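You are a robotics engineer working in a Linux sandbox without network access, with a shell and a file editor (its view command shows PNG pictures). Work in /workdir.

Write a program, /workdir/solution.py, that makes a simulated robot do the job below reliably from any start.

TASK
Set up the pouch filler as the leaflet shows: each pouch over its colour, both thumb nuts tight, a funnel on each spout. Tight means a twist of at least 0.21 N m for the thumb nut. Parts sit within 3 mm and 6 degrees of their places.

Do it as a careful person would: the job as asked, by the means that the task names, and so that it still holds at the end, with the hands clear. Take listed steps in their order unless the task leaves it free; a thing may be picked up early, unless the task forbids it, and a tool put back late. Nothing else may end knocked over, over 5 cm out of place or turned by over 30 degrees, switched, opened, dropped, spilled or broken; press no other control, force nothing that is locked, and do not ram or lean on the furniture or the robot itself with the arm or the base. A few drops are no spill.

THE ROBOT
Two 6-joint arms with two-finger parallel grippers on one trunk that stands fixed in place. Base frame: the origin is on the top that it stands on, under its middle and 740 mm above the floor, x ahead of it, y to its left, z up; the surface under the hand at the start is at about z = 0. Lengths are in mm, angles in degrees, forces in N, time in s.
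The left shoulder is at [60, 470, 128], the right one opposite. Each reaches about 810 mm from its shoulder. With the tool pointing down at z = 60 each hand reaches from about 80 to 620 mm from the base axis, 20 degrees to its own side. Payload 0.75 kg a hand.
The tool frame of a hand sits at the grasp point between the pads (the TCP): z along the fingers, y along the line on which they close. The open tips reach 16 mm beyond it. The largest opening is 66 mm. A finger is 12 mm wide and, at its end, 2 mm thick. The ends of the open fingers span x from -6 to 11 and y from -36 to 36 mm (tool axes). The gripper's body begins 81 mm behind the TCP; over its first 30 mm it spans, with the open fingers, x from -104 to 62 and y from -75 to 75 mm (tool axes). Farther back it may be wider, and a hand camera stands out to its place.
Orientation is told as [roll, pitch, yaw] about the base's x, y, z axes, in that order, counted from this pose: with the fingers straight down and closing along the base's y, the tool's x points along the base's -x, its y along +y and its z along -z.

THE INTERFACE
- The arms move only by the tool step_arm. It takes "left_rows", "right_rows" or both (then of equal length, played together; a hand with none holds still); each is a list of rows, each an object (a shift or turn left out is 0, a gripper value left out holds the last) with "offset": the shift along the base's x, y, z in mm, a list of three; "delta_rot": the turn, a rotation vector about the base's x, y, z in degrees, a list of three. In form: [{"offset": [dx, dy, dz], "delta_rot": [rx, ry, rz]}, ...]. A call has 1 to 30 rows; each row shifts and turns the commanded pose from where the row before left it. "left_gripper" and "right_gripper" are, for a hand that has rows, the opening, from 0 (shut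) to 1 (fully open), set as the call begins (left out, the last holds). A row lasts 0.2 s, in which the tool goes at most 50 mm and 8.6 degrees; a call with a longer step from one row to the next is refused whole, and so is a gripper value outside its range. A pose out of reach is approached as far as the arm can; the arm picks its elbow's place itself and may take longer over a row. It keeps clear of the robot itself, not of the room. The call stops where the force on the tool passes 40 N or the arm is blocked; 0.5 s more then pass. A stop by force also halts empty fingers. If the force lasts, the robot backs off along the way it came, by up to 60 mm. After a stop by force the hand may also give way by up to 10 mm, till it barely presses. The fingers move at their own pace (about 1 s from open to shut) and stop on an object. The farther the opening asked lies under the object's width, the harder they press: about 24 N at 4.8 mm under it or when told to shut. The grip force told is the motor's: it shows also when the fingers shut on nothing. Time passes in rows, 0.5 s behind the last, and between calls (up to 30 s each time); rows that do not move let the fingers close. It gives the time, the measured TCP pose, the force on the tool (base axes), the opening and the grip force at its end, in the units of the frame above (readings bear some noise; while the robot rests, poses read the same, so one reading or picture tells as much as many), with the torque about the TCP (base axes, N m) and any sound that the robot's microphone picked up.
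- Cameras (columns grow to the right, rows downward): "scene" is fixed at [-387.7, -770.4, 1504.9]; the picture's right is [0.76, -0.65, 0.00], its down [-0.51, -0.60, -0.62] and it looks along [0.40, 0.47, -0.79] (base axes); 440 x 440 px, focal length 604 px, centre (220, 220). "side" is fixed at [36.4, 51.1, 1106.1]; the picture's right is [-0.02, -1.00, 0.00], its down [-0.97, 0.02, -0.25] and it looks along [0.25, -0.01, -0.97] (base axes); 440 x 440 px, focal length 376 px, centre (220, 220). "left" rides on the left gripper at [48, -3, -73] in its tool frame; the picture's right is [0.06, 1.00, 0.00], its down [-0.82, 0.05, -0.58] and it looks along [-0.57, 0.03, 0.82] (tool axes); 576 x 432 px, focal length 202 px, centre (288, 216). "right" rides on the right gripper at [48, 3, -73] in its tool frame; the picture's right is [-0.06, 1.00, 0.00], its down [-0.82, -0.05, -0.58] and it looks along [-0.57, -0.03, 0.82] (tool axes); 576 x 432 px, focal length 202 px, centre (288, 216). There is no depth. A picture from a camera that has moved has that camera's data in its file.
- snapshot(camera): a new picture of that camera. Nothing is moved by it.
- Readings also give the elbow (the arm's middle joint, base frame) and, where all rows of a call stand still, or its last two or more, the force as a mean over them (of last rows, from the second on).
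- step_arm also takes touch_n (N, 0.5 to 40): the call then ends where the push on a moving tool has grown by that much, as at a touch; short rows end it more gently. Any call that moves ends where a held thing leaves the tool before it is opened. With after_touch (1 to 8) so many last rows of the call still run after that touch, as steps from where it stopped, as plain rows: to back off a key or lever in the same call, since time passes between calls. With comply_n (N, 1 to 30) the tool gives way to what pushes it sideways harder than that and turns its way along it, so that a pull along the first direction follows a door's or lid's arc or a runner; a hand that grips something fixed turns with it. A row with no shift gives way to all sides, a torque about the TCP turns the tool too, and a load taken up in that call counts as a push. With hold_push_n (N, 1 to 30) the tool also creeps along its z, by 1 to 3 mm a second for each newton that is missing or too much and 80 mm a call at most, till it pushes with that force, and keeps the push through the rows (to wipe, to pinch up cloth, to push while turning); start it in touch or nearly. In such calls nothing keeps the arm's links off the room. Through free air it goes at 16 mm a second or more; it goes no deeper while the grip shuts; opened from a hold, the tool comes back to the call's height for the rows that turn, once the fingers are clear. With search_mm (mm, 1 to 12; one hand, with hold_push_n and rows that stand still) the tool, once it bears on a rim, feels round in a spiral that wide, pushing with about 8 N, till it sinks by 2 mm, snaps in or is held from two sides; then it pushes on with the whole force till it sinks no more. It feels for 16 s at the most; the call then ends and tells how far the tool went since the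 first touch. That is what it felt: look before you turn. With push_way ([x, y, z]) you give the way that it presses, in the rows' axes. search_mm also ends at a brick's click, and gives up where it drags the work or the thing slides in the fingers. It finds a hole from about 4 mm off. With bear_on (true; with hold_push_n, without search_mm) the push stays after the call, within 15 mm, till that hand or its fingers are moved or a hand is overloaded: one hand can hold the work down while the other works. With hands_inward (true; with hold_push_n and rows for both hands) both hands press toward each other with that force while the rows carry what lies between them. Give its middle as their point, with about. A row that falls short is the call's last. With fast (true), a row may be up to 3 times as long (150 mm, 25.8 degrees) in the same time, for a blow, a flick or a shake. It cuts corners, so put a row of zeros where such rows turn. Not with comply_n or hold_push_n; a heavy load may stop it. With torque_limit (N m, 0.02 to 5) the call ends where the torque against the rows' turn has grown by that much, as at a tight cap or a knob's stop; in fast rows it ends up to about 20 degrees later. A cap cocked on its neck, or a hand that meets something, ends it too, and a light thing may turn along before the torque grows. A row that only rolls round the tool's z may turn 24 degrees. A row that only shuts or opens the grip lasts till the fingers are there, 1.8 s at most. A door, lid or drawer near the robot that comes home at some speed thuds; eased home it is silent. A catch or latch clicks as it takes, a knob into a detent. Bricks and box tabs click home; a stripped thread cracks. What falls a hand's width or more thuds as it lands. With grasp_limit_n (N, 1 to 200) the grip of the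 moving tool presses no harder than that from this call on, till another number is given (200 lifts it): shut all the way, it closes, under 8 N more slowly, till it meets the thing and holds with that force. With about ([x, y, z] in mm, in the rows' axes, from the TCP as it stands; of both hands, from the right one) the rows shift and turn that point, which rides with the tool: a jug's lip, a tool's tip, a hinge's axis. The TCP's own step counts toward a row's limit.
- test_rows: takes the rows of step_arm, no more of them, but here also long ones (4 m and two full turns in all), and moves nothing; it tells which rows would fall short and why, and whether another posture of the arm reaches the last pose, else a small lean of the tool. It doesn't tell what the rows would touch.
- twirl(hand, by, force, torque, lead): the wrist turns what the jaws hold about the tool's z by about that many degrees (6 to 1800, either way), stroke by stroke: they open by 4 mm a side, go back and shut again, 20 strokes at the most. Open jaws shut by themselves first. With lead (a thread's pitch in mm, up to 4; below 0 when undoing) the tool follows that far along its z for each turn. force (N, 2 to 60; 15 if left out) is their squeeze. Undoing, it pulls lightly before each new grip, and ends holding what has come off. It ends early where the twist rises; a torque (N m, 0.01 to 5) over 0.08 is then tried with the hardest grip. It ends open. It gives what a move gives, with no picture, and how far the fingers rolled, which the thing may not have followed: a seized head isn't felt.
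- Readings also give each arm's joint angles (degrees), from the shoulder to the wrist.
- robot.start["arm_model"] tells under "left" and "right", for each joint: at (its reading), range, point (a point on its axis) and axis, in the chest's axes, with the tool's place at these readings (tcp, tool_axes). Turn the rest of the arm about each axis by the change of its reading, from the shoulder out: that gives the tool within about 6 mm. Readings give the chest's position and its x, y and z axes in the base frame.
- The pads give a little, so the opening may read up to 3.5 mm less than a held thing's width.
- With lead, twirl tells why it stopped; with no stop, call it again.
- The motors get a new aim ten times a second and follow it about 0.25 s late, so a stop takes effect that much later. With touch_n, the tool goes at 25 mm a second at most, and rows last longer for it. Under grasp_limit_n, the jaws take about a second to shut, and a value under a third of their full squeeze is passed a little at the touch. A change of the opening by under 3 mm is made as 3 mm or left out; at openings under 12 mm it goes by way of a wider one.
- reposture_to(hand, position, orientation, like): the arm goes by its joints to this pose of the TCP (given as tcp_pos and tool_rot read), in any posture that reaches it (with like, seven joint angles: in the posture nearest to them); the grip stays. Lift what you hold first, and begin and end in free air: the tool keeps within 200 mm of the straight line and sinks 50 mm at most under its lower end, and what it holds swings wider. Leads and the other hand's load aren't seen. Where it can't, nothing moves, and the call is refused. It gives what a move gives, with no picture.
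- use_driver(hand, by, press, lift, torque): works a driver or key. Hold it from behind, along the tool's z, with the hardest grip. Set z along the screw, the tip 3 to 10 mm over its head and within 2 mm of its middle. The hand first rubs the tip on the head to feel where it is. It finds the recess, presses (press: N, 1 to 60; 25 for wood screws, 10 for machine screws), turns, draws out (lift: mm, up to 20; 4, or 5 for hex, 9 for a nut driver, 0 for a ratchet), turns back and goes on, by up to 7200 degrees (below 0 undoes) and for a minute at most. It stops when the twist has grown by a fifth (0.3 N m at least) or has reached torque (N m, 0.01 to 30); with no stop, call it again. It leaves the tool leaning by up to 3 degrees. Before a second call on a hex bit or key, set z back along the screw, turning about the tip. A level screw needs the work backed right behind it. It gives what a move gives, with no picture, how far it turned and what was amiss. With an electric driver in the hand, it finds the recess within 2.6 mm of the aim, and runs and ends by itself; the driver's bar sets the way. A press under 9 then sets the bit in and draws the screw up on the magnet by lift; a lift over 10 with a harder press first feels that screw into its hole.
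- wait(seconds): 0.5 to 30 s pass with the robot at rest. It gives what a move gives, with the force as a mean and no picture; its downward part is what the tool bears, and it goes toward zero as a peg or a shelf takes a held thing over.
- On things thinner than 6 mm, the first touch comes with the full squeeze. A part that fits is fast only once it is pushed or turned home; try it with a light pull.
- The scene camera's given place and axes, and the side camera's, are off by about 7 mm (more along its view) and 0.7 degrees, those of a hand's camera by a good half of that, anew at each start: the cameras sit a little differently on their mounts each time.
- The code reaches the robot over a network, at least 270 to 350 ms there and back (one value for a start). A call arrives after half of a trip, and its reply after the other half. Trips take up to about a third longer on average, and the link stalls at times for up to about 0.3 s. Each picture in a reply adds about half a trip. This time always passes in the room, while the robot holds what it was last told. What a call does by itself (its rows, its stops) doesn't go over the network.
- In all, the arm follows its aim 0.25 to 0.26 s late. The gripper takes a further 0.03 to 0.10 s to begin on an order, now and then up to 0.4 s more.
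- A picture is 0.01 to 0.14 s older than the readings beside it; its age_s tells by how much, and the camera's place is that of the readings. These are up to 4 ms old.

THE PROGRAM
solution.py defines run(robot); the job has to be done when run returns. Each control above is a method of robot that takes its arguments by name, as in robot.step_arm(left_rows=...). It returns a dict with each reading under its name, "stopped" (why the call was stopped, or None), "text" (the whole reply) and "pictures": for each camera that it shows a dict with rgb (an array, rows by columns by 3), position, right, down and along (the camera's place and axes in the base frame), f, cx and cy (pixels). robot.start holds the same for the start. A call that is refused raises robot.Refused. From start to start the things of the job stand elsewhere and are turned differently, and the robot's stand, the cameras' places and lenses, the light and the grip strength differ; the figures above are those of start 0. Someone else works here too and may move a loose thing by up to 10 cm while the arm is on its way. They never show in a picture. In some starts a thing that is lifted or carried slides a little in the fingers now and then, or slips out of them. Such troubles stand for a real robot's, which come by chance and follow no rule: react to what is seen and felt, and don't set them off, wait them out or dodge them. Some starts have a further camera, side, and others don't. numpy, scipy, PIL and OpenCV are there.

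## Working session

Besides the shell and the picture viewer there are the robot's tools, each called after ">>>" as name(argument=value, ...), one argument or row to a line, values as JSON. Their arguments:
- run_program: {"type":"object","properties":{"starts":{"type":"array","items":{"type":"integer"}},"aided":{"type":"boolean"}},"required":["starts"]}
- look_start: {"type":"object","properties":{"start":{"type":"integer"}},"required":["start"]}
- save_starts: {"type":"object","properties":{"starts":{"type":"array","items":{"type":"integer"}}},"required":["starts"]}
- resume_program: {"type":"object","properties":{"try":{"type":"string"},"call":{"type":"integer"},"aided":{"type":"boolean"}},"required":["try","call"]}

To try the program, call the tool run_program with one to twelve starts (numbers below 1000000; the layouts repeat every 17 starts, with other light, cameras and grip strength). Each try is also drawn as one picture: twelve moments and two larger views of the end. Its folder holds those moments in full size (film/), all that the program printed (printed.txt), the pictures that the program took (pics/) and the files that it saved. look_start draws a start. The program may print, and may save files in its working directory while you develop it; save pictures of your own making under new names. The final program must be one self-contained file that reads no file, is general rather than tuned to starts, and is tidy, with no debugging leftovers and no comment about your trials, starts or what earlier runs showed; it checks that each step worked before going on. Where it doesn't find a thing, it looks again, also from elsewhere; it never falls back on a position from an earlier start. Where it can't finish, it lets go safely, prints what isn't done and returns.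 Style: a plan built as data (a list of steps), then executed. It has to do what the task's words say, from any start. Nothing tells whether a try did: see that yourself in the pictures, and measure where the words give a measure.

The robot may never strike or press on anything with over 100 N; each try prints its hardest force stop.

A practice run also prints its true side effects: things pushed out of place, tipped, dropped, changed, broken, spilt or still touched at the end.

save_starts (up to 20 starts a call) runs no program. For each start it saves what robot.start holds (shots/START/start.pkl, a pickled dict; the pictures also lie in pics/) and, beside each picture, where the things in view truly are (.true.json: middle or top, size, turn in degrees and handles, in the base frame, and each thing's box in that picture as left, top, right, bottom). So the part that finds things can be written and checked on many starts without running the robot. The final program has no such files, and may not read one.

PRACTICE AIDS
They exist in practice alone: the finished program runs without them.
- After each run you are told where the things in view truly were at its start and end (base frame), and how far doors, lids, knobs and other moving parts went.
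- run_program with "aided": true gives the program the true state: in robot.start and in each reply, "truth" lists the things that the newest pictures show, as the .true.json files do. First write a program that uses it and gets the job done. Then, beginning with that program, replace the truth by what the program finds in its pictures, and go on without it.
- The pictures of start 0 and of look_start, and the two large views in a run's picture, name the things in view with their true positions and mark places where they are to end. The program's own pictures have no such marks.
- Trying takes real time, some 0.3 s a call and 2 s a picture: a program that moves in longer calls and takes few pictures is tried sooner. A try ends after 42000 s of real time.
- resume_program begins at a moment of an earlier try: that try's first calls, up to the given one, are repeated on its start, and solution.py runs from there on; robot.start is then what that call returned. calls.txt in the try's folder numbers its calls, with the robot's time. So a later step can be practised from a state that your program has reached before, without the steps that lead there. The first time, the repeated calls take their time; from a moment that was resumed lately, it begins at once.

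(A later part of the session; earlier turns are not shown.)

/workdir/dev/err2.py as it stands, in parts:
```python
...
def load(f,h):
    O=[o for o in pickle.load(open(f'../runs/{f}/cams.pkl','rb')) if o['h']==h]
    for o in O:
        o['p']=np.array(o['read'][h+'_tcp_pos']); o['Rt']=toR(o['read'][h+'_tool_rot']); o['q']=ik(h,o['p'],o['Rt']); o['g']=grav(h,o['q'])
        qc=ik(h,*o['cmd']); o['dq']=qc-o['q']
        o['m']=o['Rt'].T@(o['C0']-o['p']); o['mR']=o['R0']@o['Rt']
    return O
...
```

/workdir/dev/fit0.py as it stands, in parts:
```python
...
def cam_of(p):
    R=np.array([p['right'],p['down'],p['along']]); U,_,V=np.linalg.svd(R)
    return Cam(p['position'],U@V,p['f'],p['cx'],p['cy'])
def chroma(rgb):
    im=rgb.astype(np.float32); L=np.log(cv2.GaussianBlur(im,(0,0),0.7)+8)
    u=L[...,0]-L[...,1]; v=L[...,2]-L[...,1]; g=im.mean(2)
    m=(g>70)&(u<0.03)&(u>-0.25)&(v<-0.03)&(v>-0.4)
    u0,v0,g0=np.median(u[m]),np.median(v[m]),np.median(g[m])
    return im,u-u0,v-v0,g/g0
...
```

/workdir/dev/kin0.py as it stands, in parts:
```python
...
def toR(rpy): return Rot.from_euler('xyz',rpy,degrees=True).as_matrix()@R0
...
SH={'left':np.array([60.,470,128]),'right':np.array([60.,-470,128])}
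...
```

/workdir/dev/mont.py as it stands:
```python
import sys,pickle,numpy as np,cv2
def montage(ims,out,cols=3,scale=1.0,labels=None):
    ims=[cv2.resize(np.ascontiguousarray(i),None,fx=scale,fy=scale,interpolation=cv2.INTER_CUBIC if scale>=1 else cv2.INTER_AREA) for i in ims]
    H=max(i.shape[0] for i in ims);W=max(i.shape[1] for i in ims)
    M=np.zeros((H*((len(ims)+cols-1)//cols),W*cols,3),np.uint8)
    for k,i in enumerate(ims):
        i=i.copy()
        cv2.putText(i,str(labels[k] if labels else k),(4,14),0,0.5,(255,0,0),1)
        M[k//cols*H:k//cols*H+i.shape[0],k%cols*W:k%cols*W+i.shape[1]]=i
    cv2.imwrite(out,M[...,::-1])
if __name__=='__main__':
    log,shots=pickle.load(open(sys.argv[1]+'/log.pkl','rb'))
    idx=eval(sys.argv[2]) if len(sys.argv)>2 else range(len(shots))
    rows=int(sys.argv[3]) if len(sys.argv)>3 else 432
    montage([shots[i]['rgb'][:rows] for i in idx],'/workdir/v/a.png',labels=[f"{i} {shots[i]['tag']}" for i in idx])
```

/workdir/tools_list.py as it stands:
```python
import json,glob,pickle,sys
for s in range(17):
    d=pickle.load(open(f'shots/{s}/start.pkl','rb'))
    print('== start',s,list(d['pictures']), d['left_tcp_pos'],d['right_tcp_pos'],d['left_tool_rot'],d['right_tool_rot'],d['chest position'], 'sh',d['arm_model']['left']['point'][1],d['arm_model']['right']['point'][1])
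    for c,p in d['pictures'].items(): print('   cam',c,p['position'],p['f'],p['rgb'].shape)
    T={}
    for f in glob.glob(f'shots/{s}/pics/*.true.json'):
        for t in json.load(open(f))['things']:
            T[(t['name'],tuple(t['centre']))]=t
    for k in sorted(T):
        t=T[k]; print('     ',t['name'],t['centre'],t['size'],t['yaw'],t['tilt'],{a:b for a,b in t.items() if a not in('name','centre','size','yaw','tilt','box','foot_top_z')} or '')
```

View /workdir/v/b.png

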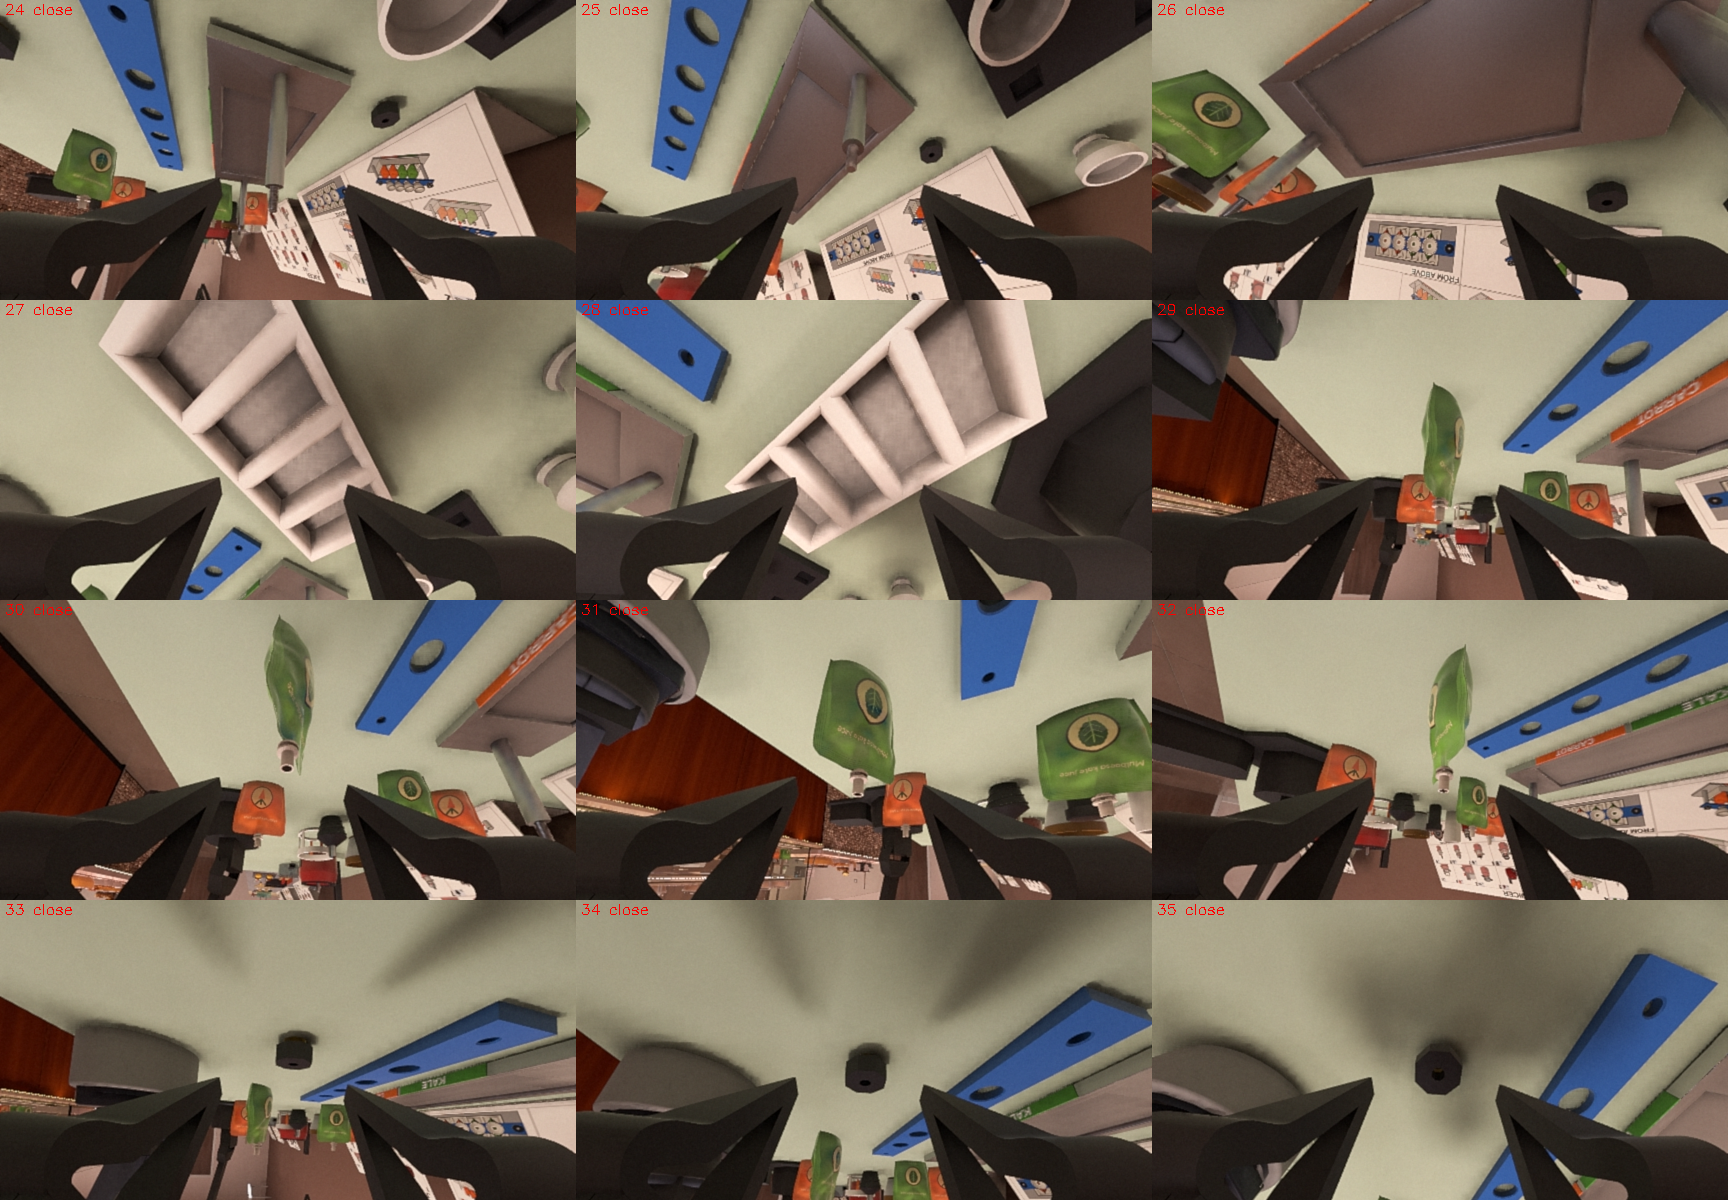

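View /workdir/v/c.png

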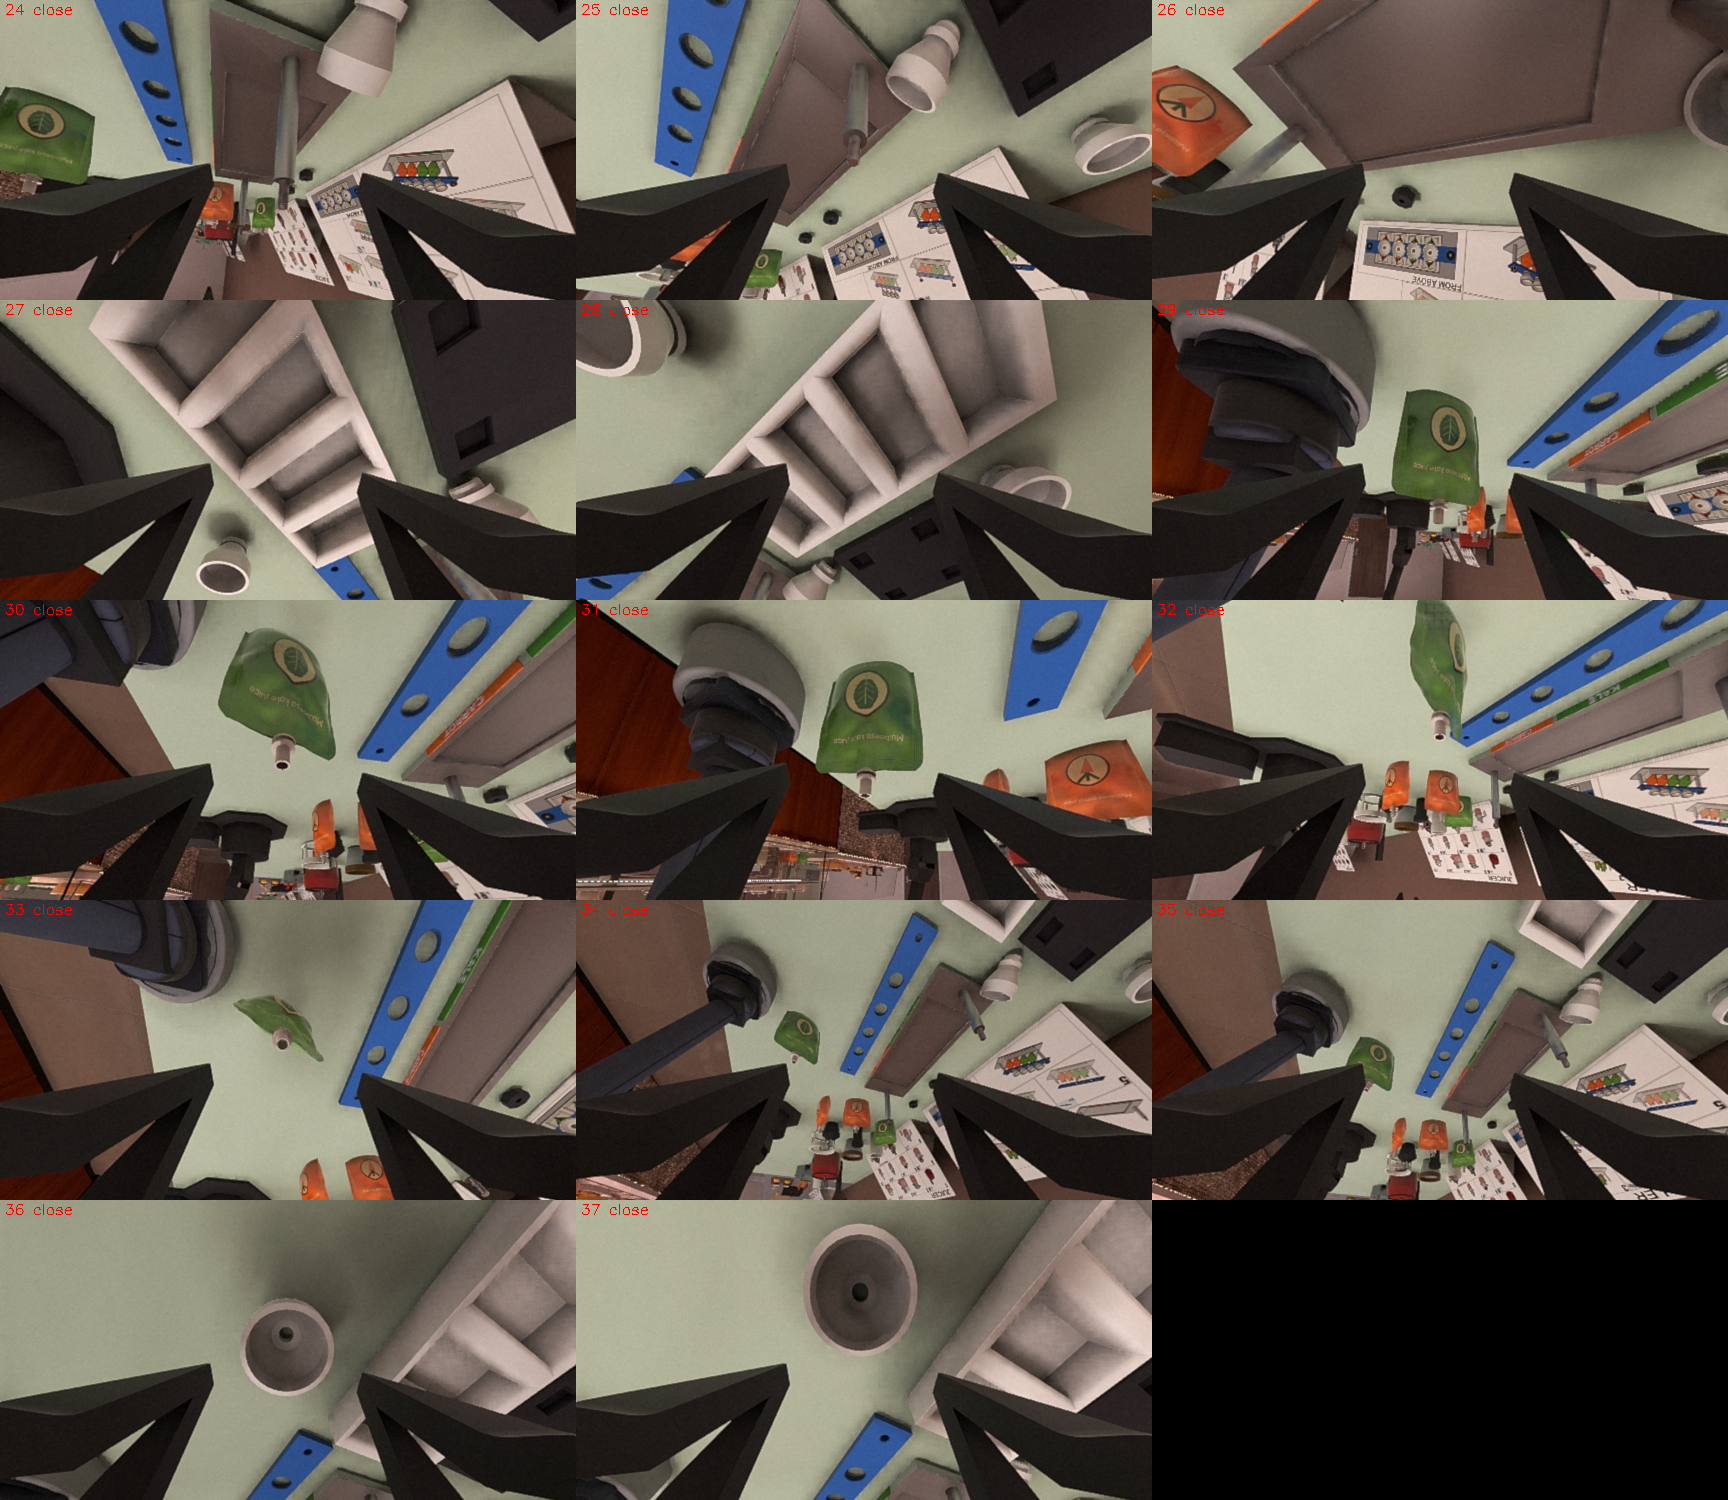

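```bash
cd /workdir/dev; cat ba1.py; echo ------; cat err3.py; echo -----; cat fing1.py; cd ..; python3 tools_list.py | head -60; python3 -c "
import json;print(json.dumps(json.load(open('shots/11/pics/000_scene.true.json')))[:2500])"
```

```text
from fit0 import *
import sys
from scipy.sparse import lil_matrix
from mont import montage
D0=dict(bl=336,bw=44,bh=10,hp=56,hr=12,sp=150,sr=5,sl=335,sw=131,sh=14,f=202.4)
def models(D):
    br=[box_edges(336,44,0,1)]; br[0][0]*=[D['bl']/336,D['bw']/44,D['bh']]
    for k in(-1.5,-.5,.5,1.5):
        br+= [ring_edges((k*D['hp'],0),D['hr'],D['bh'],1,-1),ring_edges((k*D['hp'],0),D['hr'],0,-1,-1)]
    for k in(-1,1):
        br+= [ring_edges((k*D['sp'],0),D['sr'],D['bh'],1,-1,8),ring_edges((k*D['sp'],0),D['sr'],0,-1,-1,8)]
    st=box_edges(335,131,0,1); st[0]*=[D['sl']/335,D['sw']/131,D['sh']]
    return {'blue':cat(br),'stand':st}
def place(M,pose):
    R=rz(pose[2]); return [M[0]@R.T+[pose[0],pose[1],0]]+[m@R.T for m in M[1:]]
def fit_pic(pic,poses,D,cam=None,first=True):
    im,cl=classes(pic['rgb']); M=models(D); W={k:place(M[k],poses[k]) for k in M}
    valid=np.ones(im.shape[:2],np.float32); cam=cam or cam_of(pic)
    for rng in ((25,18,12,8,5,3,2) if first else (3,2)):
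        obs={k:search(cam,im,cl[k],cl['table'],valid,*W[k],rng) for k in W}
        if sum(len(o[0]) for o in obs.values())<40: return None
        def res(x):
            c=cam.moved(x); return np.concatenate([((c.proj(W[k][0][o[0]])[0]-o[1])*o[2]).sum(1) for k,o in obs.items()]+[x*.05])
        r=least_squares(res,np.zeros(6),loss='cauchy',f_scale=max(.4,rng/5)); cam=cam.moved(r.x)
    return cam,obs,np.median(np.abs(r.fun))
if __name__=='__main__':
    log,S=pickle.load(open(sys.argv[1]+'/log.pkl','rb'))
    S=[s for s in S if s['cam'] in SH and not s['tag']]
    T={t['name']:t for s in S for t in s['truth']}
    poses={'blue':T['blue bridge']['centre'][:2]+[T['blue bridge']['yaw']],'stand':T['filling stand']['centre'][:2]+[T['filling stand']['yaw']]}
    D=dict(D0); F=[fit_pic(s,poses,D) for s in S]
    keys=list(D)
    for it in range(2):
        use=[i for i,f in enumerate(F) if f and f[2]<(.8 if it==0 else .3) and min(len(o[0]) for o in f[1].values())>25]
        def unpack(x): return {k:D[k]+x[j] for j,k in enumerate(keys)},{'blue':np.array(poses['blue'])+x[len(keys):len(keys)+3],'stand':poses['stand']}
        ng=len(keys)+3
        def res(x):
            d,ps=unpack(x); M=models(d); W={k:place(M[k],ps[k]) for k in M}; out=[]
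            for j,i in enumerate(use):
                c=F[i][0].moved(x[ng+6*j:ng+6*j+6]); c.f=d['f']
                out+=[((c.proj(W[k][0][o[0]])[0]-o[1])*o[2]).sum(1) for k,o in F[i][1].items()]
            return np.concatenate(out+[[(d['bl']-336)*30,(d['sl']-335)*30]])
        ns=[sum(len(o[0]) for o in F[i][1].values()) for i in use]; J=lil_matrix((sum(ns)+2,ng+6*len(use))); J[:,:ng]=1; a=0
        for j,n in enumerate(ns): J[a:a+n,ng+6*j:ng+6*j+6]=1; a+=n
        r=least_squares(res,np.zeros(ng+6*len(use)),jac_sparsity=J,loss='soft_l1',f_scale=.3,x_scale='jac',max_nfev=25)
        D,poses=unpack(r.x); print(len(use),{k:round(float(v),2) for k,v in D.items()},np.round(poses['blue'],2),np.median(abs(r.fun)))
        for j,i in enumerate(use):
            c=F[i][0].moved(r.x[ng+6*j:ng+6*j+6]); c.f=D['f']; F[i]=fit_pic(S[i],poses,D,c,False)
    out=[]
    for i in use:
        s=S[i]; c0=cam_of(s); c=F[i][0]
        out.append(dict(h=s['cam'],read=s['read'],cmd=s['cmd'],C0=c0.C,R0=c0.R,C=c.C,R=c.R,res=F[i][2],i=i))
    pickle.dump(out,open(sys.argv[1]+'/cams.pkl','wb'))
    for o in out[:6]+out[-6:]: print(o['h'],np.round(o['C']-o['C0'],1),np.round(Rot.from_matrix(o['R'].T@o['R0']).as_rotvec(degrees=True),2),round(o['res'],2))
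------
from err2 import *
from ba1 import *
import os
D=dict(bl=336,bw=44,bh=8.3,hp=57.1,hr=12.9,sp=150.1,sr=5.5,sl=334.6,sw=130,sh=12,f=202.4)
BP={'004_start4':[238.7,-5.1,-90],'004_start12':[190.4,-17.8,-84.55],'004_start7':[198.7,22.95,-109.47]}
def prep(f):
    log,S=pickle.load(open(f'../runs/{f}/log.pkl','rb')); S=[s for s in S if s['cam'] in SH and not s['tag']]
    poses={'blue':np.array(BP[f])+[1,0,0],'stand':[358,-5,-90]}; M=models(D); W={k:place(M[k],poses[k]) for k in M}
    out={}
    for h in SH:
        O=load(f,h)
        for o in O:
            c=Cam(o['C']+[1,0,0],o['R'],202.4,288,216); c,obs,r=fit_pic(S[o['i']],poses,D,c,False)
            o['P']=np.concatenate([W[k][0][v[0]] for k,v in obs.items()]); o['uv']=np.concatenate([v[1] for v in obs.values()]); o['n']=np.concatenate([v[2] for v in obs.values()])
            e=((c.proj(o['P'])[0]-o['uv'])*o['n']).sum(1); k=abs(e)<.8
            for a in('P','uv','n'): o[a]=o[a][k]
            o['own']=np.sqrt((e[k]**2).mean())
        out[h]=O
    return out
def fit3(O,h,mode):
    m=np.mean([o['m'] for o in O],0); mR=Rot.from_matrix([o['mR'] for o in O]).mean().as_matrix()
    def res(x,split=False):
        out=[]
        for o in O:
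            dq=x[:6].copy()
            if 'g' in mode: dq+=x[12:18]*o['g']
            if 's' in mode: dq+=x[18:24]*np.tanh(o['g']/.03)
            if 'd' in mode: dq+=x[24:30]*np.tanh(o['dq']/.05)
            if 'k' in mode: dq+=x[36:42]*(o['q']-[50,10,80,0,90,0])/100
            p,R=fk(h,o['q']+dq)
            if 'b' in mode: p=SH[h]+rv(x[33:36])@(p-SH[h]); R=rv(x[33:36])@R
            if 't' in mode: p=p+x[30:33]
            c=Cam(p+R@(m+x[6:9]),mR@rv(x[9:12]).T@R.T,202.4,288,216)
            out.append(((c.proj(o['P'])[0]-o['uv'])*o['n']).sum(1))
        if split: return np.array([np.sqrt((e**2).mean()) for e in out])
        return np.concatenate(out+[x*.1])
    r=least_squares(res,np.zeros(42),loss='soft_l1',f_scale=.5,max_nfev=15); return r.x,res(r.x,True)
if __name__=='__main__':
  for f in BP:
    A=prep(f)
    for h in SH:
        O=A[h]; x,e=fit3(O,h,'gbt'); O=[o for o,k in zip(O,e) if k<1]; print(f,h,len(O),'own',np.median([o['own'] for o in O]).round(3))
        for mode in ['','t','b','bt','gt','gbt','gbtd','gbts','gbtk']:
            x,e=fit3(O,h,mode); print('  %s %.3f'%(mode,np.median(e)),end='')
            if mode=='gbt': X=x
        x=X;print('\n    off',x[:6],'mnt',x[6:12],'g',x[12:18],'b',x[30:36])
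-----
from err2 import *
O=load('004_start4','right'); m=np.mean([o['m'] for o in O],0); mR=Rot.from_matrix([o['mR'] for o in O]).mean().as_matrix()
c=Cam(m+[-1.5,-2.4,-5.5],mR@rv([.3,.05,.21]).T,202.4,288,216)
pts={'A':((362.3,164),(335,165.7)),'B':((360,183),(333.7,184.7)),'C':((377,193.4),(346,195)),'D':((455.7,356.7),(405.3,357.7)),'E':((462.7,203.7),(409,206.7)),'F':((466,247.3),(409,250)),'H':((465.3,374.7),(412.3,376.7)),'hole1':((488,380),(428,381)),'hole2':((521,357),(450,358.7)),'top':((522,193.5),(450,198))}
for k,(a,b) in pts.items():
    r=least_squares(lambda P:np.r_[c.proj(P+[0,33,0])[0]-a,c.proj(P+[0,20.05,0])[0]-b],[0,0,0]); print(k,r.x,r.fun)
print(mR,m)
== start 0 ['scene', 'right', 'left', 'side'] [299.7, 187.0, 246.9] [349.6, -47.8, 215.9] [0.6, 0.5, -0.2] [-0.7, 0.6, 0.2] [-0.2, 0.2, 128.1] sh [60.0, 470.0, 0.0] [60.0, -470.0, 0.0]
   cam scene [-387.7 -770.4 1504.9] 604.4 (440, 440, 3)
   cam right [302.7 -42.9 290.4] 202.4 (432, 576, 3)
   cam left [251.7 183.6 319.8] 202.4 (432, 576, 3)
   cam side [  36.4   51.1 1106.1] 375.5 (440, 440, 3)
      blue bridge [245.0, 27.0, 5.0] [336.0, 44.0, 10.0] -89.0 0 
      empty carrot pouch [150.0, -306.0, 60.0] [89.0, 36.0, 119.0] 144.0 0 
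      empty carrot pouch [335.0, -225.0, 60.0] [89.0, 36.0, 119.0] -176.0 0 
      empty kale pouch [123.0, 65.0, 60.0] [89.0, 36.0, 119.0] 15.0 0 
      empty kale pouch [454.0, -312.0, 60.0] [89.0, 36.0, 119.0] -89.0 0 
      filling stand [368.0, 49.0, 71.0] [335.0, 131.0, 141.0] -89.0 0 
      funnel holder [448.0, 345.0, 7.0] [135.0, 135.0, 14.0] -90.0 0 
      leaflet [611.0, 10.0, 133.0] [420.0, 193.0, 265.0] -90.0 0 
      pouch rack [294.0, 376.0, 20.0] [236.0, 103.0, 40.0] -96.0 0 
      pusher [398.0, -405.0, 39.0] [50.0, 50.0, 78.0] -90.0 0 
      small funnel [146.0, 266.0, 28.0] [52.0, 52.0, 56.0] -176.0 0 
      small funnel [459.0, 458.0, 28.0] [52.0, 52.0, 56.0] 87.0 0 
      small funnel [618.0, 440.0, 28.0] [52.0, 52.0, 56.0] -162.0 0 
      small funnel [671.0, 289.0, 28.0] [52.0, 52.0, 56.0] -48.0 0 
      thumb nut [171.0, 170.0, 10.0] [31.0, 31.0, 19.0] -46.0 0 
      thumb nut [477.0, 207.0, 10.0] [31.0, 31.0, 19.0] 76.0 0 
== start 1 ['scene', 'right', 'left', 'side'] [329.6, 124.4, 217.3] [325.7, -135.5, 217.0] [0.6, 0.6, -0.4] [-0.8, 0.6, 0.2] [0.2, -0.1, 128.1] sh [60.0, 470.0, 0.0] [60.0, -470.0, 0.0]
   cam scene [-216.7 -748.8 1038.5] 604.4 (440, 440, 3)
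   cam right [ 279.4 -130.6  291.6] 202.4 (432, 576, 3)
   cam left [280.8 121.9 289.5] 202.4 (432, 576, 3)
   cam side [ 503.7  107.8 1095.3] 400.9 (440, 440, 3)
      auger [288.0, -460.0, 49.0] [73.0, 73.0, 98.0] -90.0 0 
      blue bridge [206.0, -5.0, 5.0] [336.0, 44.0, 10.0] -79.0 0 
      empty carrot pouch [365.0, -354.0, 60.0] [89.0, 36.0, 119.0] 109.0 0 
      empty carrot pouch [469.0, -184.0, 60.0] [89.0, 36.0, 119.0] 93.0 0 
      empty kale pouch [259.0, -309.0, 60.0] [89.0, 36.0, 119.0] -158.0 0 
      empty kale pouch [470.0, -381.0, 60.0] [89.0, 36.0, 119.0] 15.0 0 
      filling stand [357.0, -5.0, 71.0] [335.0, 131.0, 141.0] -90.0 0 
      funnel holder [438.0, 248.0, 7.0] [135.0, 135.0, 14.0] -93.0 0 
      leaflet [634.0, -31.0, 133.0] [420.0, 193.0, 265.0] -88.0 0 
      pouch rack [297.0, 315.0, 20.0] [236.0, 103.0, 40.0] -92.0 0 
      small funnel [167.0, 258.0, 28.0] [52.0, 52.0, 56.0] -150.0 0 
      small funnel [445.0, 446.0, 28.0] [52.0, 52.0, 56.0] 30.0 0 
      small funnel [482.0, 288.0, 33.0] [52.0, 52.0, 56.0] -93.0 0 
      small funnel [607.0, 242.0, 28.0] [52.0, 52.0, 56.0] 135.0 0 
      thumb nut [467.0, -68.0, 10.0] [31.0, 31.0, 19.0] 38.0 0 
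      thumb nut [482.0, 69.0, 10.0] [31.0, 31.0, 19.0] -58.0 0 
== start 2 ['scene', 'right', 'left', 'side'] [306.9, 174.9, 262.3] [319.3, -148.8, 217.3] [0.5, 0.5, -0.2] [-0.6, 0.6, 0.3] [-0.1, -0.1, 127.8] sh [60.0, 470.0, 0.0] [60.0, -470.0, 0.0]
   cam scene [ 525.4 -601.3  769. ] 432.2 (440, 440, 3)
   cam right [ 273.  -146.4  291.6] 202.4 (432, 576, 3)
   cam left [260.8 171.8 335.3] 202.4 (432, 576, 3)
   cam side [-152.9  -47.8 1033.5] 408.6 (440, 440, 3)
      auger [288.0, -460.0, 49.0] [73.0, 73.0, 98.0] -90.0 0 
      blue bridge [256.0, -24.0, 5.0] [336.0, 44.0, 10.0] -92.0 0 
      empty carrot pouch [411.0, -323.0, 60.0] [89.0, 36.0, 119.0] 55.0 0 
      empty carrot pouch [453.0, -232.0, 60.0] [89.0, 36.0, 119.0] -175.0 0 
      empty kale pouch [122.0, -85.0, 60.0] [89.0, 36.0, 119.0] 122.0 0 
      empty kale pouch [235.0, -330.0, 60.0] [89.0, 36.0, 119.0] -133.0 0 
      filling stand [369.0, -7.0, 71.0] [335.0, 131.0, 141.0] -88.0 0 
      funnel holder [461.0, 292.0, 7.0] [135.0, 135.0, 14.0] -94.0 0 
      pouch rack [283.0, 312.0, 20.0] [236.0, 103.0, 40.0] -84.0 0 
      pusher [398.0, -455.0, 39.0] [50.0, 50.0, 78.0] -90.0 0 
      small funnel [168.0, 194.0, 28.0] [52.0, 52.0, 56.0] -93.0 0 
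      small funnel [377.0, 198.0, 21.0] [52.0, 52.0, 56.0] 155.0 72 
      small funnel [420.0, 425.0, 28.0] [52.0, 52.0, 56.0] -38.0 0 
{"time_s": 0.0, "things": [{"name": "filling stand", "centre": [378.0, -10.0, 71.0], "size": [335.0, 131.0, 141.0], "yaw": -86.0, "tilt": 0, "foot_top_z": [0.0, 141.0], "box": [194, 170, 303, 258]}, {"name": "pouch rack", "centre": [203.0, 280.0, 20.0], "size": [236.0, 103.0, 40.0], "yaw": -13.0, "tilt": 0, "foot_top_z": [0.0, 40.0], "box": [101, 174, 186, 223]}, {"name": "blue bridge", "centre": [240.0, -12.0, 5.0], "size": [336.0, 44.0, 10.0], "yaw": -91.0, "tilt": 0, "foot_top_z": [0.0, 10.0], "box": [170, 215, 249, 294]}, {"name": "empty kale pouch", "centre": [128.0, -131.0, 60.0], "size": [89.0, 36.0, 119.0], "yaw": 117.0, "tilt": 0, "foot_top_z": [0.0, 119.0], "box": [182, 265, 213, 303]}, {"name": "small funnel", "centre": [326.0, 458.0, 28.0], "size": [52.0, 52.0, 56.0], "yaw": 52.0, "tilt": 0, "foot_top_z": [0.0, 56.0], "box": [140, 142, 156, 162]}, {"name": "empty kale pouch", "centre": [334.0, -260.0, 60.0], "size": [89.0, 36.0, 119.0], "yaw": 8.0, "tilt": 0, "foot_top_z": [0.0, 119.0], "box": [280, 260, 304, 300]}, {"name": "small funnel", "centre": [630.0, 289.0, 28.0], "size": [52.0, 52.0, 56.0], "yaw": 50.0, "tilt": 0, "foot_top_z": [0.0, 56.0], "box": [244, 135, 260, 154]}, {"name": "empty carrot pouch", "centre": [114.0, -345.0, 60.0], "size": [89.0, 36.0, 119.0], "yaw": -179.0, "tilt": 0, "foot_top_z": [0.0, 119.0], "box": [228, 324, 253, 363]}, {"name": "small funnel", "centre": [406.0, 253.0, 33.0], "size": [52.0, 52.0, 56.0], "yaw": -90.0, "tilt": 0, "foot_top_z": [5.0, 61.0], "box": [194, 163, 211, 183]}, {"name": "empty carrot pouch", "centre": [444.0, -294.0, 60.0], "size": [89.0, 36.0, 119.0], "yaw": -156.0, "tilt":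 0, "foot_top_z": [0.0, 119.0], "box": [321, 248, 340, 291]}, {"name": "small funnel", "centre": [417.0, 430.0, 28.0], "size": [52.0, 52.0, 56.0], "yaw": -121.0, "tilt": 0, "foot_top_z": [0.0, 56.0], "box": [168, 136, 184, 156]}, {"name": "thumb nut", "centre": [495.0, 143.0, 10.0], "size": [31.0, 31.0, 19.0], "yaw": -144.0, "tilt": 0, "foot_top_z": [0.0, 19.0], "box": [241, 183, 247, 192]}, {"name": "thumb nut", "centre": [137.0, 74.0, 10.0], "size": [31.0, 31.0, 19.0], "yaw": -57.0, "tilt": 0, "foot_top_z": [0.0, 19.0], "box": [155, 242, 166, 253]}, {"name": "funnel holder", "centre": [448.0, 295.0, 7.0], "size": [135.0, 135.0, 14.0], "yaw": -90.0, "tilt": 0, "foot_top_z": [0.0, 14.0], "box": [178, 153, 235, 189]}, {"name": "auger", "centre": [288.0, -460.0, 49.0], "size": [73.0, 73.0, 98.0], "yaw": -90.0, "tilt": 0, Traceback (most recent call last):
  File "/workdir/tools_list.py", line 11, in <module>
    t=T[k]; print('     ',t['name'],t['centre'],t['size'],t['yaw'],t['tilt'],{a:b for a,b in t.items() if a not in('name','centre','size','yaw','tilt','box','foot_top_z')} or '')
            ~~~~~^^^^^^^^^^^^^^^^^^^^^^^^^^^^^^^^^^^^^^^^^^^^^^^^^^^^^^^^^^^^^^^^^^^^^^^^^^^^^^^^^^^^^^^^^^^^^^^^^^^^^^^^^^^^^^^^^^^^^^^^^^^^^^^^^^^^^^^^^^^^^^^^^^^^^^^^^^^^^^^^^
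BrokenPipeError: [Errno 32] Broken pipe
```

View /workdir/v/a.png

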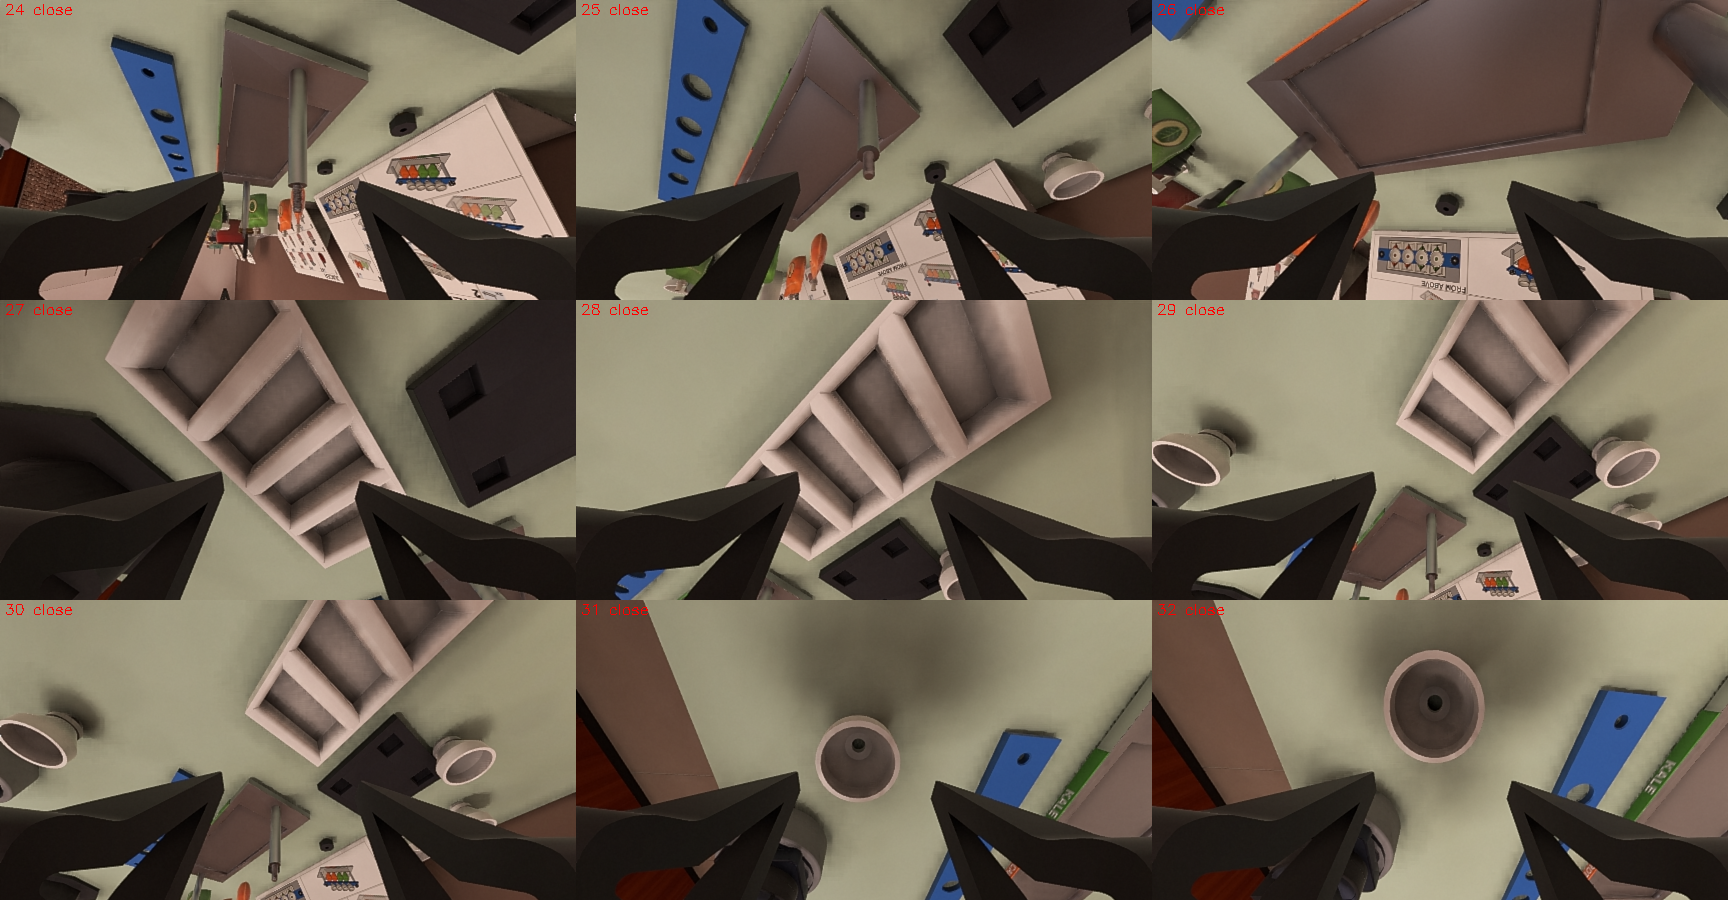

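```bash
cd /workdir/dev; python3 - <<'E'
import pickle,numpy as np,cv2
from fit0 import *
np.set_printoptions(precision=3,suppress=True,linewidth=160)
for f in ('007_start11','007_start5','007_start15','004_start4','004_start7','004_start12'):
    log,S=pickle.load(open(f'../runs/{f}/log.pkl','rb'))
    for h in SH:
        M=[];Q=[];U=[]
        for s in S:
            if s['cam']!=h: continue
            r=s['read']; R=toR(r[h+'_tool_rot']); c=cam_of(s)
            M.append(np.r_[R.T@(c.C-r[h+'_tcp_pos']),Rot.from_matrix(R.T@c.R.T).as_rotvec(degrees=True)])
            im,u,v,g=chroma(s['rgb']); L=np.log(cv2.GaussianBlur(im,(0,0),.7)+8)
            U.append([np.median(L[...,0]-L[...,1]-u),np.median(L[...,2]-L[...,1]-v),np.median(im.mean(2)/(g+1e-6))])
        M=np.array(M);U=np.array(U); print(f,h,np.median(M,0),np.median(abs(M-np.median(M,0)),0)*1.5,np.median(U,0),U.std(0))
print({k:v for k,v in S[0].items() if k not in('rgb','truth','read')})
print(S[0]['read'])
E
```

```text
007_start11 left [ 48.398  -2.549 -72.938 -28.074 -26.488  83.62 ] [0.552 0.585 0.554 0.078 0.063 0.048] [  0.028  -0.166 165.833] [ 0.002  0.017 17.466]
007_start11 right [ 47.378   2.834 -73.636 -26.868 -28.559  90.211] [0.659 1.059 0.615 0.102 0.137 0.083] [  0.007  -0.177 166.666] [0.002 0.008 8.146]
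007_start5 left [ 47.571  -1.969 -72.418 -28.025 -26.388  83.616] [0.839 0.417 0.409 0.09  0.089 0.035] [  0.028  -0.174 151.333] [ 0.001  0.005 13.283]
007_start5 right [ 47.627   2.638 -74.174 -26.912 -28.433  90.188] [1.325 0.797 0.293 0.131 0.064 0.074] [  0.027  -0.154 150.166] [ 0.004  0.026 12.686]
007_start15 left [ 47.108  -3.07  -72.198 -28.028 -26.448  83.59 ] [0.592 0.845 0.596 0.069 0.101 0.051] [ -0.002  -0.155 151.333] [ 0.003  0.007 13.756]
007_start15 right [ 48.107   2.835 -74.141 -26.9   -28.512  90.194] [0.817 1.099 0.458 0.089 0.086 0.04 ] [  0.008  -0.169 159.833] [0.002 0.005 7.995]
004_start4 left [ 48.062  -2.345 -72.831 -28.083 -26.44   83.652] [0.422 0.712 0.274 0.047 0.034 0.043] [ -0.028  -0.125 166.333] [ 0.002  0.007 11.294]
004_start4 right [ 47.021   2.969 -73.759 -26.892 -28.531  90.197] [0.339 0.493 0.187 0.055 0.036 0.027] [ -0.069  -0.089 184.333] [ 0.001  0.005 10.629]
004_start7 left [ 47.653  -3.468 -72.643 -28.142 -26.536  83.612] [0.37  0.413 0.344 0.065 0.065 0.054] [  0.     -0.202 141.   ] [ 0.002  0.004 10.256]
004_start7 right [ 48.124   2.998 -73.821 -26.844 -28.613  90.167] [0.599 0.401 0.151 0.078 0.098 0.036] [  0.019  -0.192 150.   ] [0.001 0.004 7.969]
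004_start12 left [ 47.652  -3.345 -72.682 -28.095 -26.416  83.583] [0.277 0.609 0.149 0.035 0.027 0.026] [  0.018  -0.18  134.   ] [0.001 0.003 6.549]
004_start12 right [ 48.268   2.99  -73.688 -26.895 -28.52   90.18 ] [0.44  0.349 0.175 0.04  0.032 0.032] [ -0.039  -0.18  143.   ] [0.001 0.002 8.342]
{'position': array([302.3, 212.5, 341.8]), 'right': array([-0.264,  0.855, -0.447]), 'down': array([0.764, 0.468, 0.444]), 'along': array([ 0.589, -0.224, -0.777]), 'f': 202.4, 'cx': 288.0, 'cy': 216.0, 'age_s': 0.095, 'cam': 'left', 'tag': '', 'cmd': (array([350.333, 193.136, 275.562]), array([[-0.98 , -0.195,  0.046],
       [-0.194,  0.867, -0.459],
       [ 0.05 , -0.458, -0.887]]))}
{'stopped': None, 'time': 5.4, 'left_tcp_pos': [351.5, 192.3, 273.1], 'left_tool_rot': [-26.9, 3.3, 11.7], 'left_force': [1.9, -1.7, 1.0], 'left_mean force': [2.62, -1.89, 1.56], 'left_wrist_torque': [0.05, 0.02, -0.01], 'left_gripper_width': 66.1, 'left_finger_force': 0.1, 'left_joint angles': [33.5, -3.7, 0.0, 89.9, 21.4, 77.0, 44.1], 'left_elbow': [93.9, 447.8, 431.1], 'right_tcp_pos': [281.9, -429.6, 303.3], 'right_tool_rot': [0.4, -0.2, 0.1], 'right_force': [1.2, -0.2, 0.4], 'right_mean force': [1.41, 0.46, 1.19], 'right_wrist_torque': [-0.05, -0.03, 0.01], 'right_gripper_width': 66.1, 'right_finger_force': 0.2, 'right_joint angles': [10.0, -23.6, 0.0, 98.8, 0.3, 104.5, 10.0], 'right_elbow': [-4.0, -481.1, 427.0], 'chest position': [-0.1, -0.1, 128.0], 'chest axes': [[1.0, 0.0, 0.0], [0.0, 1.0, 0.0], [0.0, 0.0, 1.0]]}
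```

```bash
mkdir -p /workdir/dev/src; cd /workdir/dev; cat > src/a_geometry.py <<'E'
"""Sets up the pouch filler: rack, pouches, bridge, thumb nuts and funnels.

Both hand cameras first survey the table. One fit of the things' outlines to all these
pictures gives the things' poses and the errors of the arms' readings. The job is then
a list of steps, each of which picks one part, seats it and checks the result in new
pictures. Lengths are in mm, angles in degrees; poses are 4 x 4 matrices.
"""
import itertools
from collections import namedtuple

import cv2
import numpy as np
from scipy.spatial import ConvexHull
from scipy.spatial.transform import Rotation


# ---------------------------------------------------------------------------- poses

X, Y, Z = 0, 1, 2
UP = np.array([0.0, 0.0, 1.0])
inv = np.linalg.inv
norm = np.linalg.norm


def shift(x=0.0, y=0.0, z=0.0):
    pose = np.eye(4)
    pose[:3, 3] = x, y, z
    return pose


def spin(axis, degrees):
    """The turn about one axis; an array of angles gives an array of poses."""
    angle = np.radians(degrees)
    pose = np.zeros(np.shape(angle) + (4, 4)) + np.eye(4)
    i, j = (axis + 1) % 3, (axis + 2) % 3
    pose[..., i, i] = pose[..., j, j] = np.cos(angle)
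    pose[..., j, i], pose[..., i, j] = np.sin(angle), -np.sin(angle)
    return pose


def carry(pose, points):
    return points @ np.swapaxes(pose[..., :3, :3], -1, -2) + pose[..., None, :3, 3]


def nudged(pose, step):
    """The pose shifted by step[:3] and turned about its own origin by step[3:]."""
    result = pose.copy()
    result[:3, :3] = Rotation.from_rotvec(np.radians(step[3:])).as_matrix() @ pose[:3, :3]
    result[:3, 3] += step[:3]
    return result


def gap(start, end):
    """The step that nudges start into end."""
    turn = Rotation.from_matrix(end[:3, :3] @ start[:3, :3].T).as_rotvec(degrees=True)
    return np.r_[end[:3, 3] - start[:3, 3], turn]


def tilt_of(pose):
    return np.degrees(np.arccos(np.clip(pose[2, 2], -1, 1)))


def unit(vectors):
    return vectors / (norm(vectors, axis=-1, keepdims=True) + 1e-12)


# ----------------------------------------------------------------------- kinematics

UPPER_ARM, ELBOW_OFFSET, FOREARM, HAND = 300.0, 59.55, 300.0, 199.8
FINGERS_DOWN = spin(Y, 180)
JOINT_LOW = np.array([-170, -95, 35, -130, 12, -168])
JOINT_HIGH = np.array([170, 64, 168, 130, 120, 168])


class Chain:
    """One arm's kinematics, with the errors of its readings and of its camera's mount.

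    error holds six joint offsets, the shoulder's shift and the mount's shift and turn.
    """

    SPREAD = np.array([1, 1, 1, 3, 1.5, 1.5, 3, 3, 3, 5, 5, 5, 0.5, 0.5, 0.5])

    def __init__(self, side, mount):
        self.side = side
        self.shoulder = np.array([60.0, 470.0 * side, 128.0])
        self.signs = np.array([-side, 1, 1, -side, 1, -side])
        self.given_mount = mount
        self.error = np.zeros(15)

    def frames(self, joints):
        """The poses of the six links and of the tool, as the readings tell them."""
        q = np.moveaxis(joints * self.signs, -1, 0)
        links = [shift(*self.shoulder) @ spin(Z, q[0]), spin(Y, q[1]),
                 shift(ELBOW_OFFSET, 0, UPPER_ARM) @ spin(Y, q[2] - 90),
                 shift(FOREARM) @ spin(X, q[3]), spin(Y, q[4]), spin(X, q[5]),
                 shift(HAND) @ spin(Y, 90)]
        return list(itertools.accumulate(links, np.matmul))

    def solve(self, tool):
        """The joint angles that read as this tool pose; NaN where it is out of reach."""
        x, y, z = np.moveaxis(tool[..., :3, 3] - HAND * tool[..., :3, 2] - self.shoulder, -1, 0)
        reach, upper = np.hypot(x, y), np.hypot(UPPER_ARM, ELBOW_OFFSET)
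        crank = np.arctan2(ELBOW_OFFSET, UPPER_ARM)
        cosine = (reach**2 + z**2 - upper**2 - FOREARM**2) / (2 * upper * FOREARM)
        bend = np.arccos(np.where(abs(cosine) <= 1, cosine, np.nan))
        lean = np.arctan2(reach, z) - np.arctan2(FOREARM * np.sin(bend), upper + FOREARM * cosine)
        arm = np.degrees([np.arctan2(y, x), lean - crank, bend + crank])
        m = spin(Y, 90 - arm[1] - arm[2]) @ spin(Z, -arm[0]) @ tool @ spin(Y, -90)
        wrist = np.degrees([np.arctan2(m[..., 1, 0], -m[..., 2, 0]),
                            np.arccos(np.clip(m[..., 0, 0], -1, 1)),
                            np.arctan2(m[..., 0, 1], m[..., 0, 2])])
        return np.moveaxis(np.concatenate([arm, wrist]), 0, -1) * self.signs

    def true_frames(self, joints):
        return [shift(*self.error[6:9]) @ f for f in self.frames(joints + self.error[:6])]

    def true_tool(self, joints):
        return self.true_frames(joints)[-1]

    def joints_for(self, tool):
        """The joint readings at which the tool truly has this pose."""
        return self.solve(shift(*-self.error[6:9]) @ tool) - self.error[:6]

    @property
    def mount(self):
        return nudged(self.given_mount, self.error[9:])


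def read_tool(reading, hand):
    pose = shift(*reading[hand + "_tcp_pos"])
    pose[:3, :3] = Rotation.from_euler("xyz", reading[hand + "_tool_rot"], degrees=True).as_matrix()
    return pose @ FINGERS_DOWN


def read_camera(picture):
    pose = shift(*picture["position"])
    axes = np.array([picture["right"], picture["down"], picture["along"]]).T
    u, _, v = np.linalg.svd(axes)
    pose[:3, :3] = u @ v
    return pose
E
python3 - <<'E'
import pickle,numpy as np,cv2,sys
from fit0 import *
from mont import montage
ims=[]
for f,idx in (('007_start11',(0,9)),('007_start5',(7,29)),('007_start15',(25,16)),('004_start4',(45,))):
    log,S=pickle.load(open(f'../runs/{f}/log.pkl','rb'))
    for i in idx:
        im,u,v,g=chroma(S[i]['rgb'])
        a=np.clip(128+(u+v)*300,0,255).astype(np.uint8); b=np.clip(g*160,0,255).astype(np.uint8)
        ims+=[S[i]['rgb'][:280],cv2.applyColorMap(a,cv2.COLORMAP_TURBO)[:280,:,::-1],cv2.applyColorMap(b,cv2.COLORMAP_TURBO)[:280,:,::-1]]
montage(ims,'../v/a.png',3,0.9)
E
```

```text
(no output)
```

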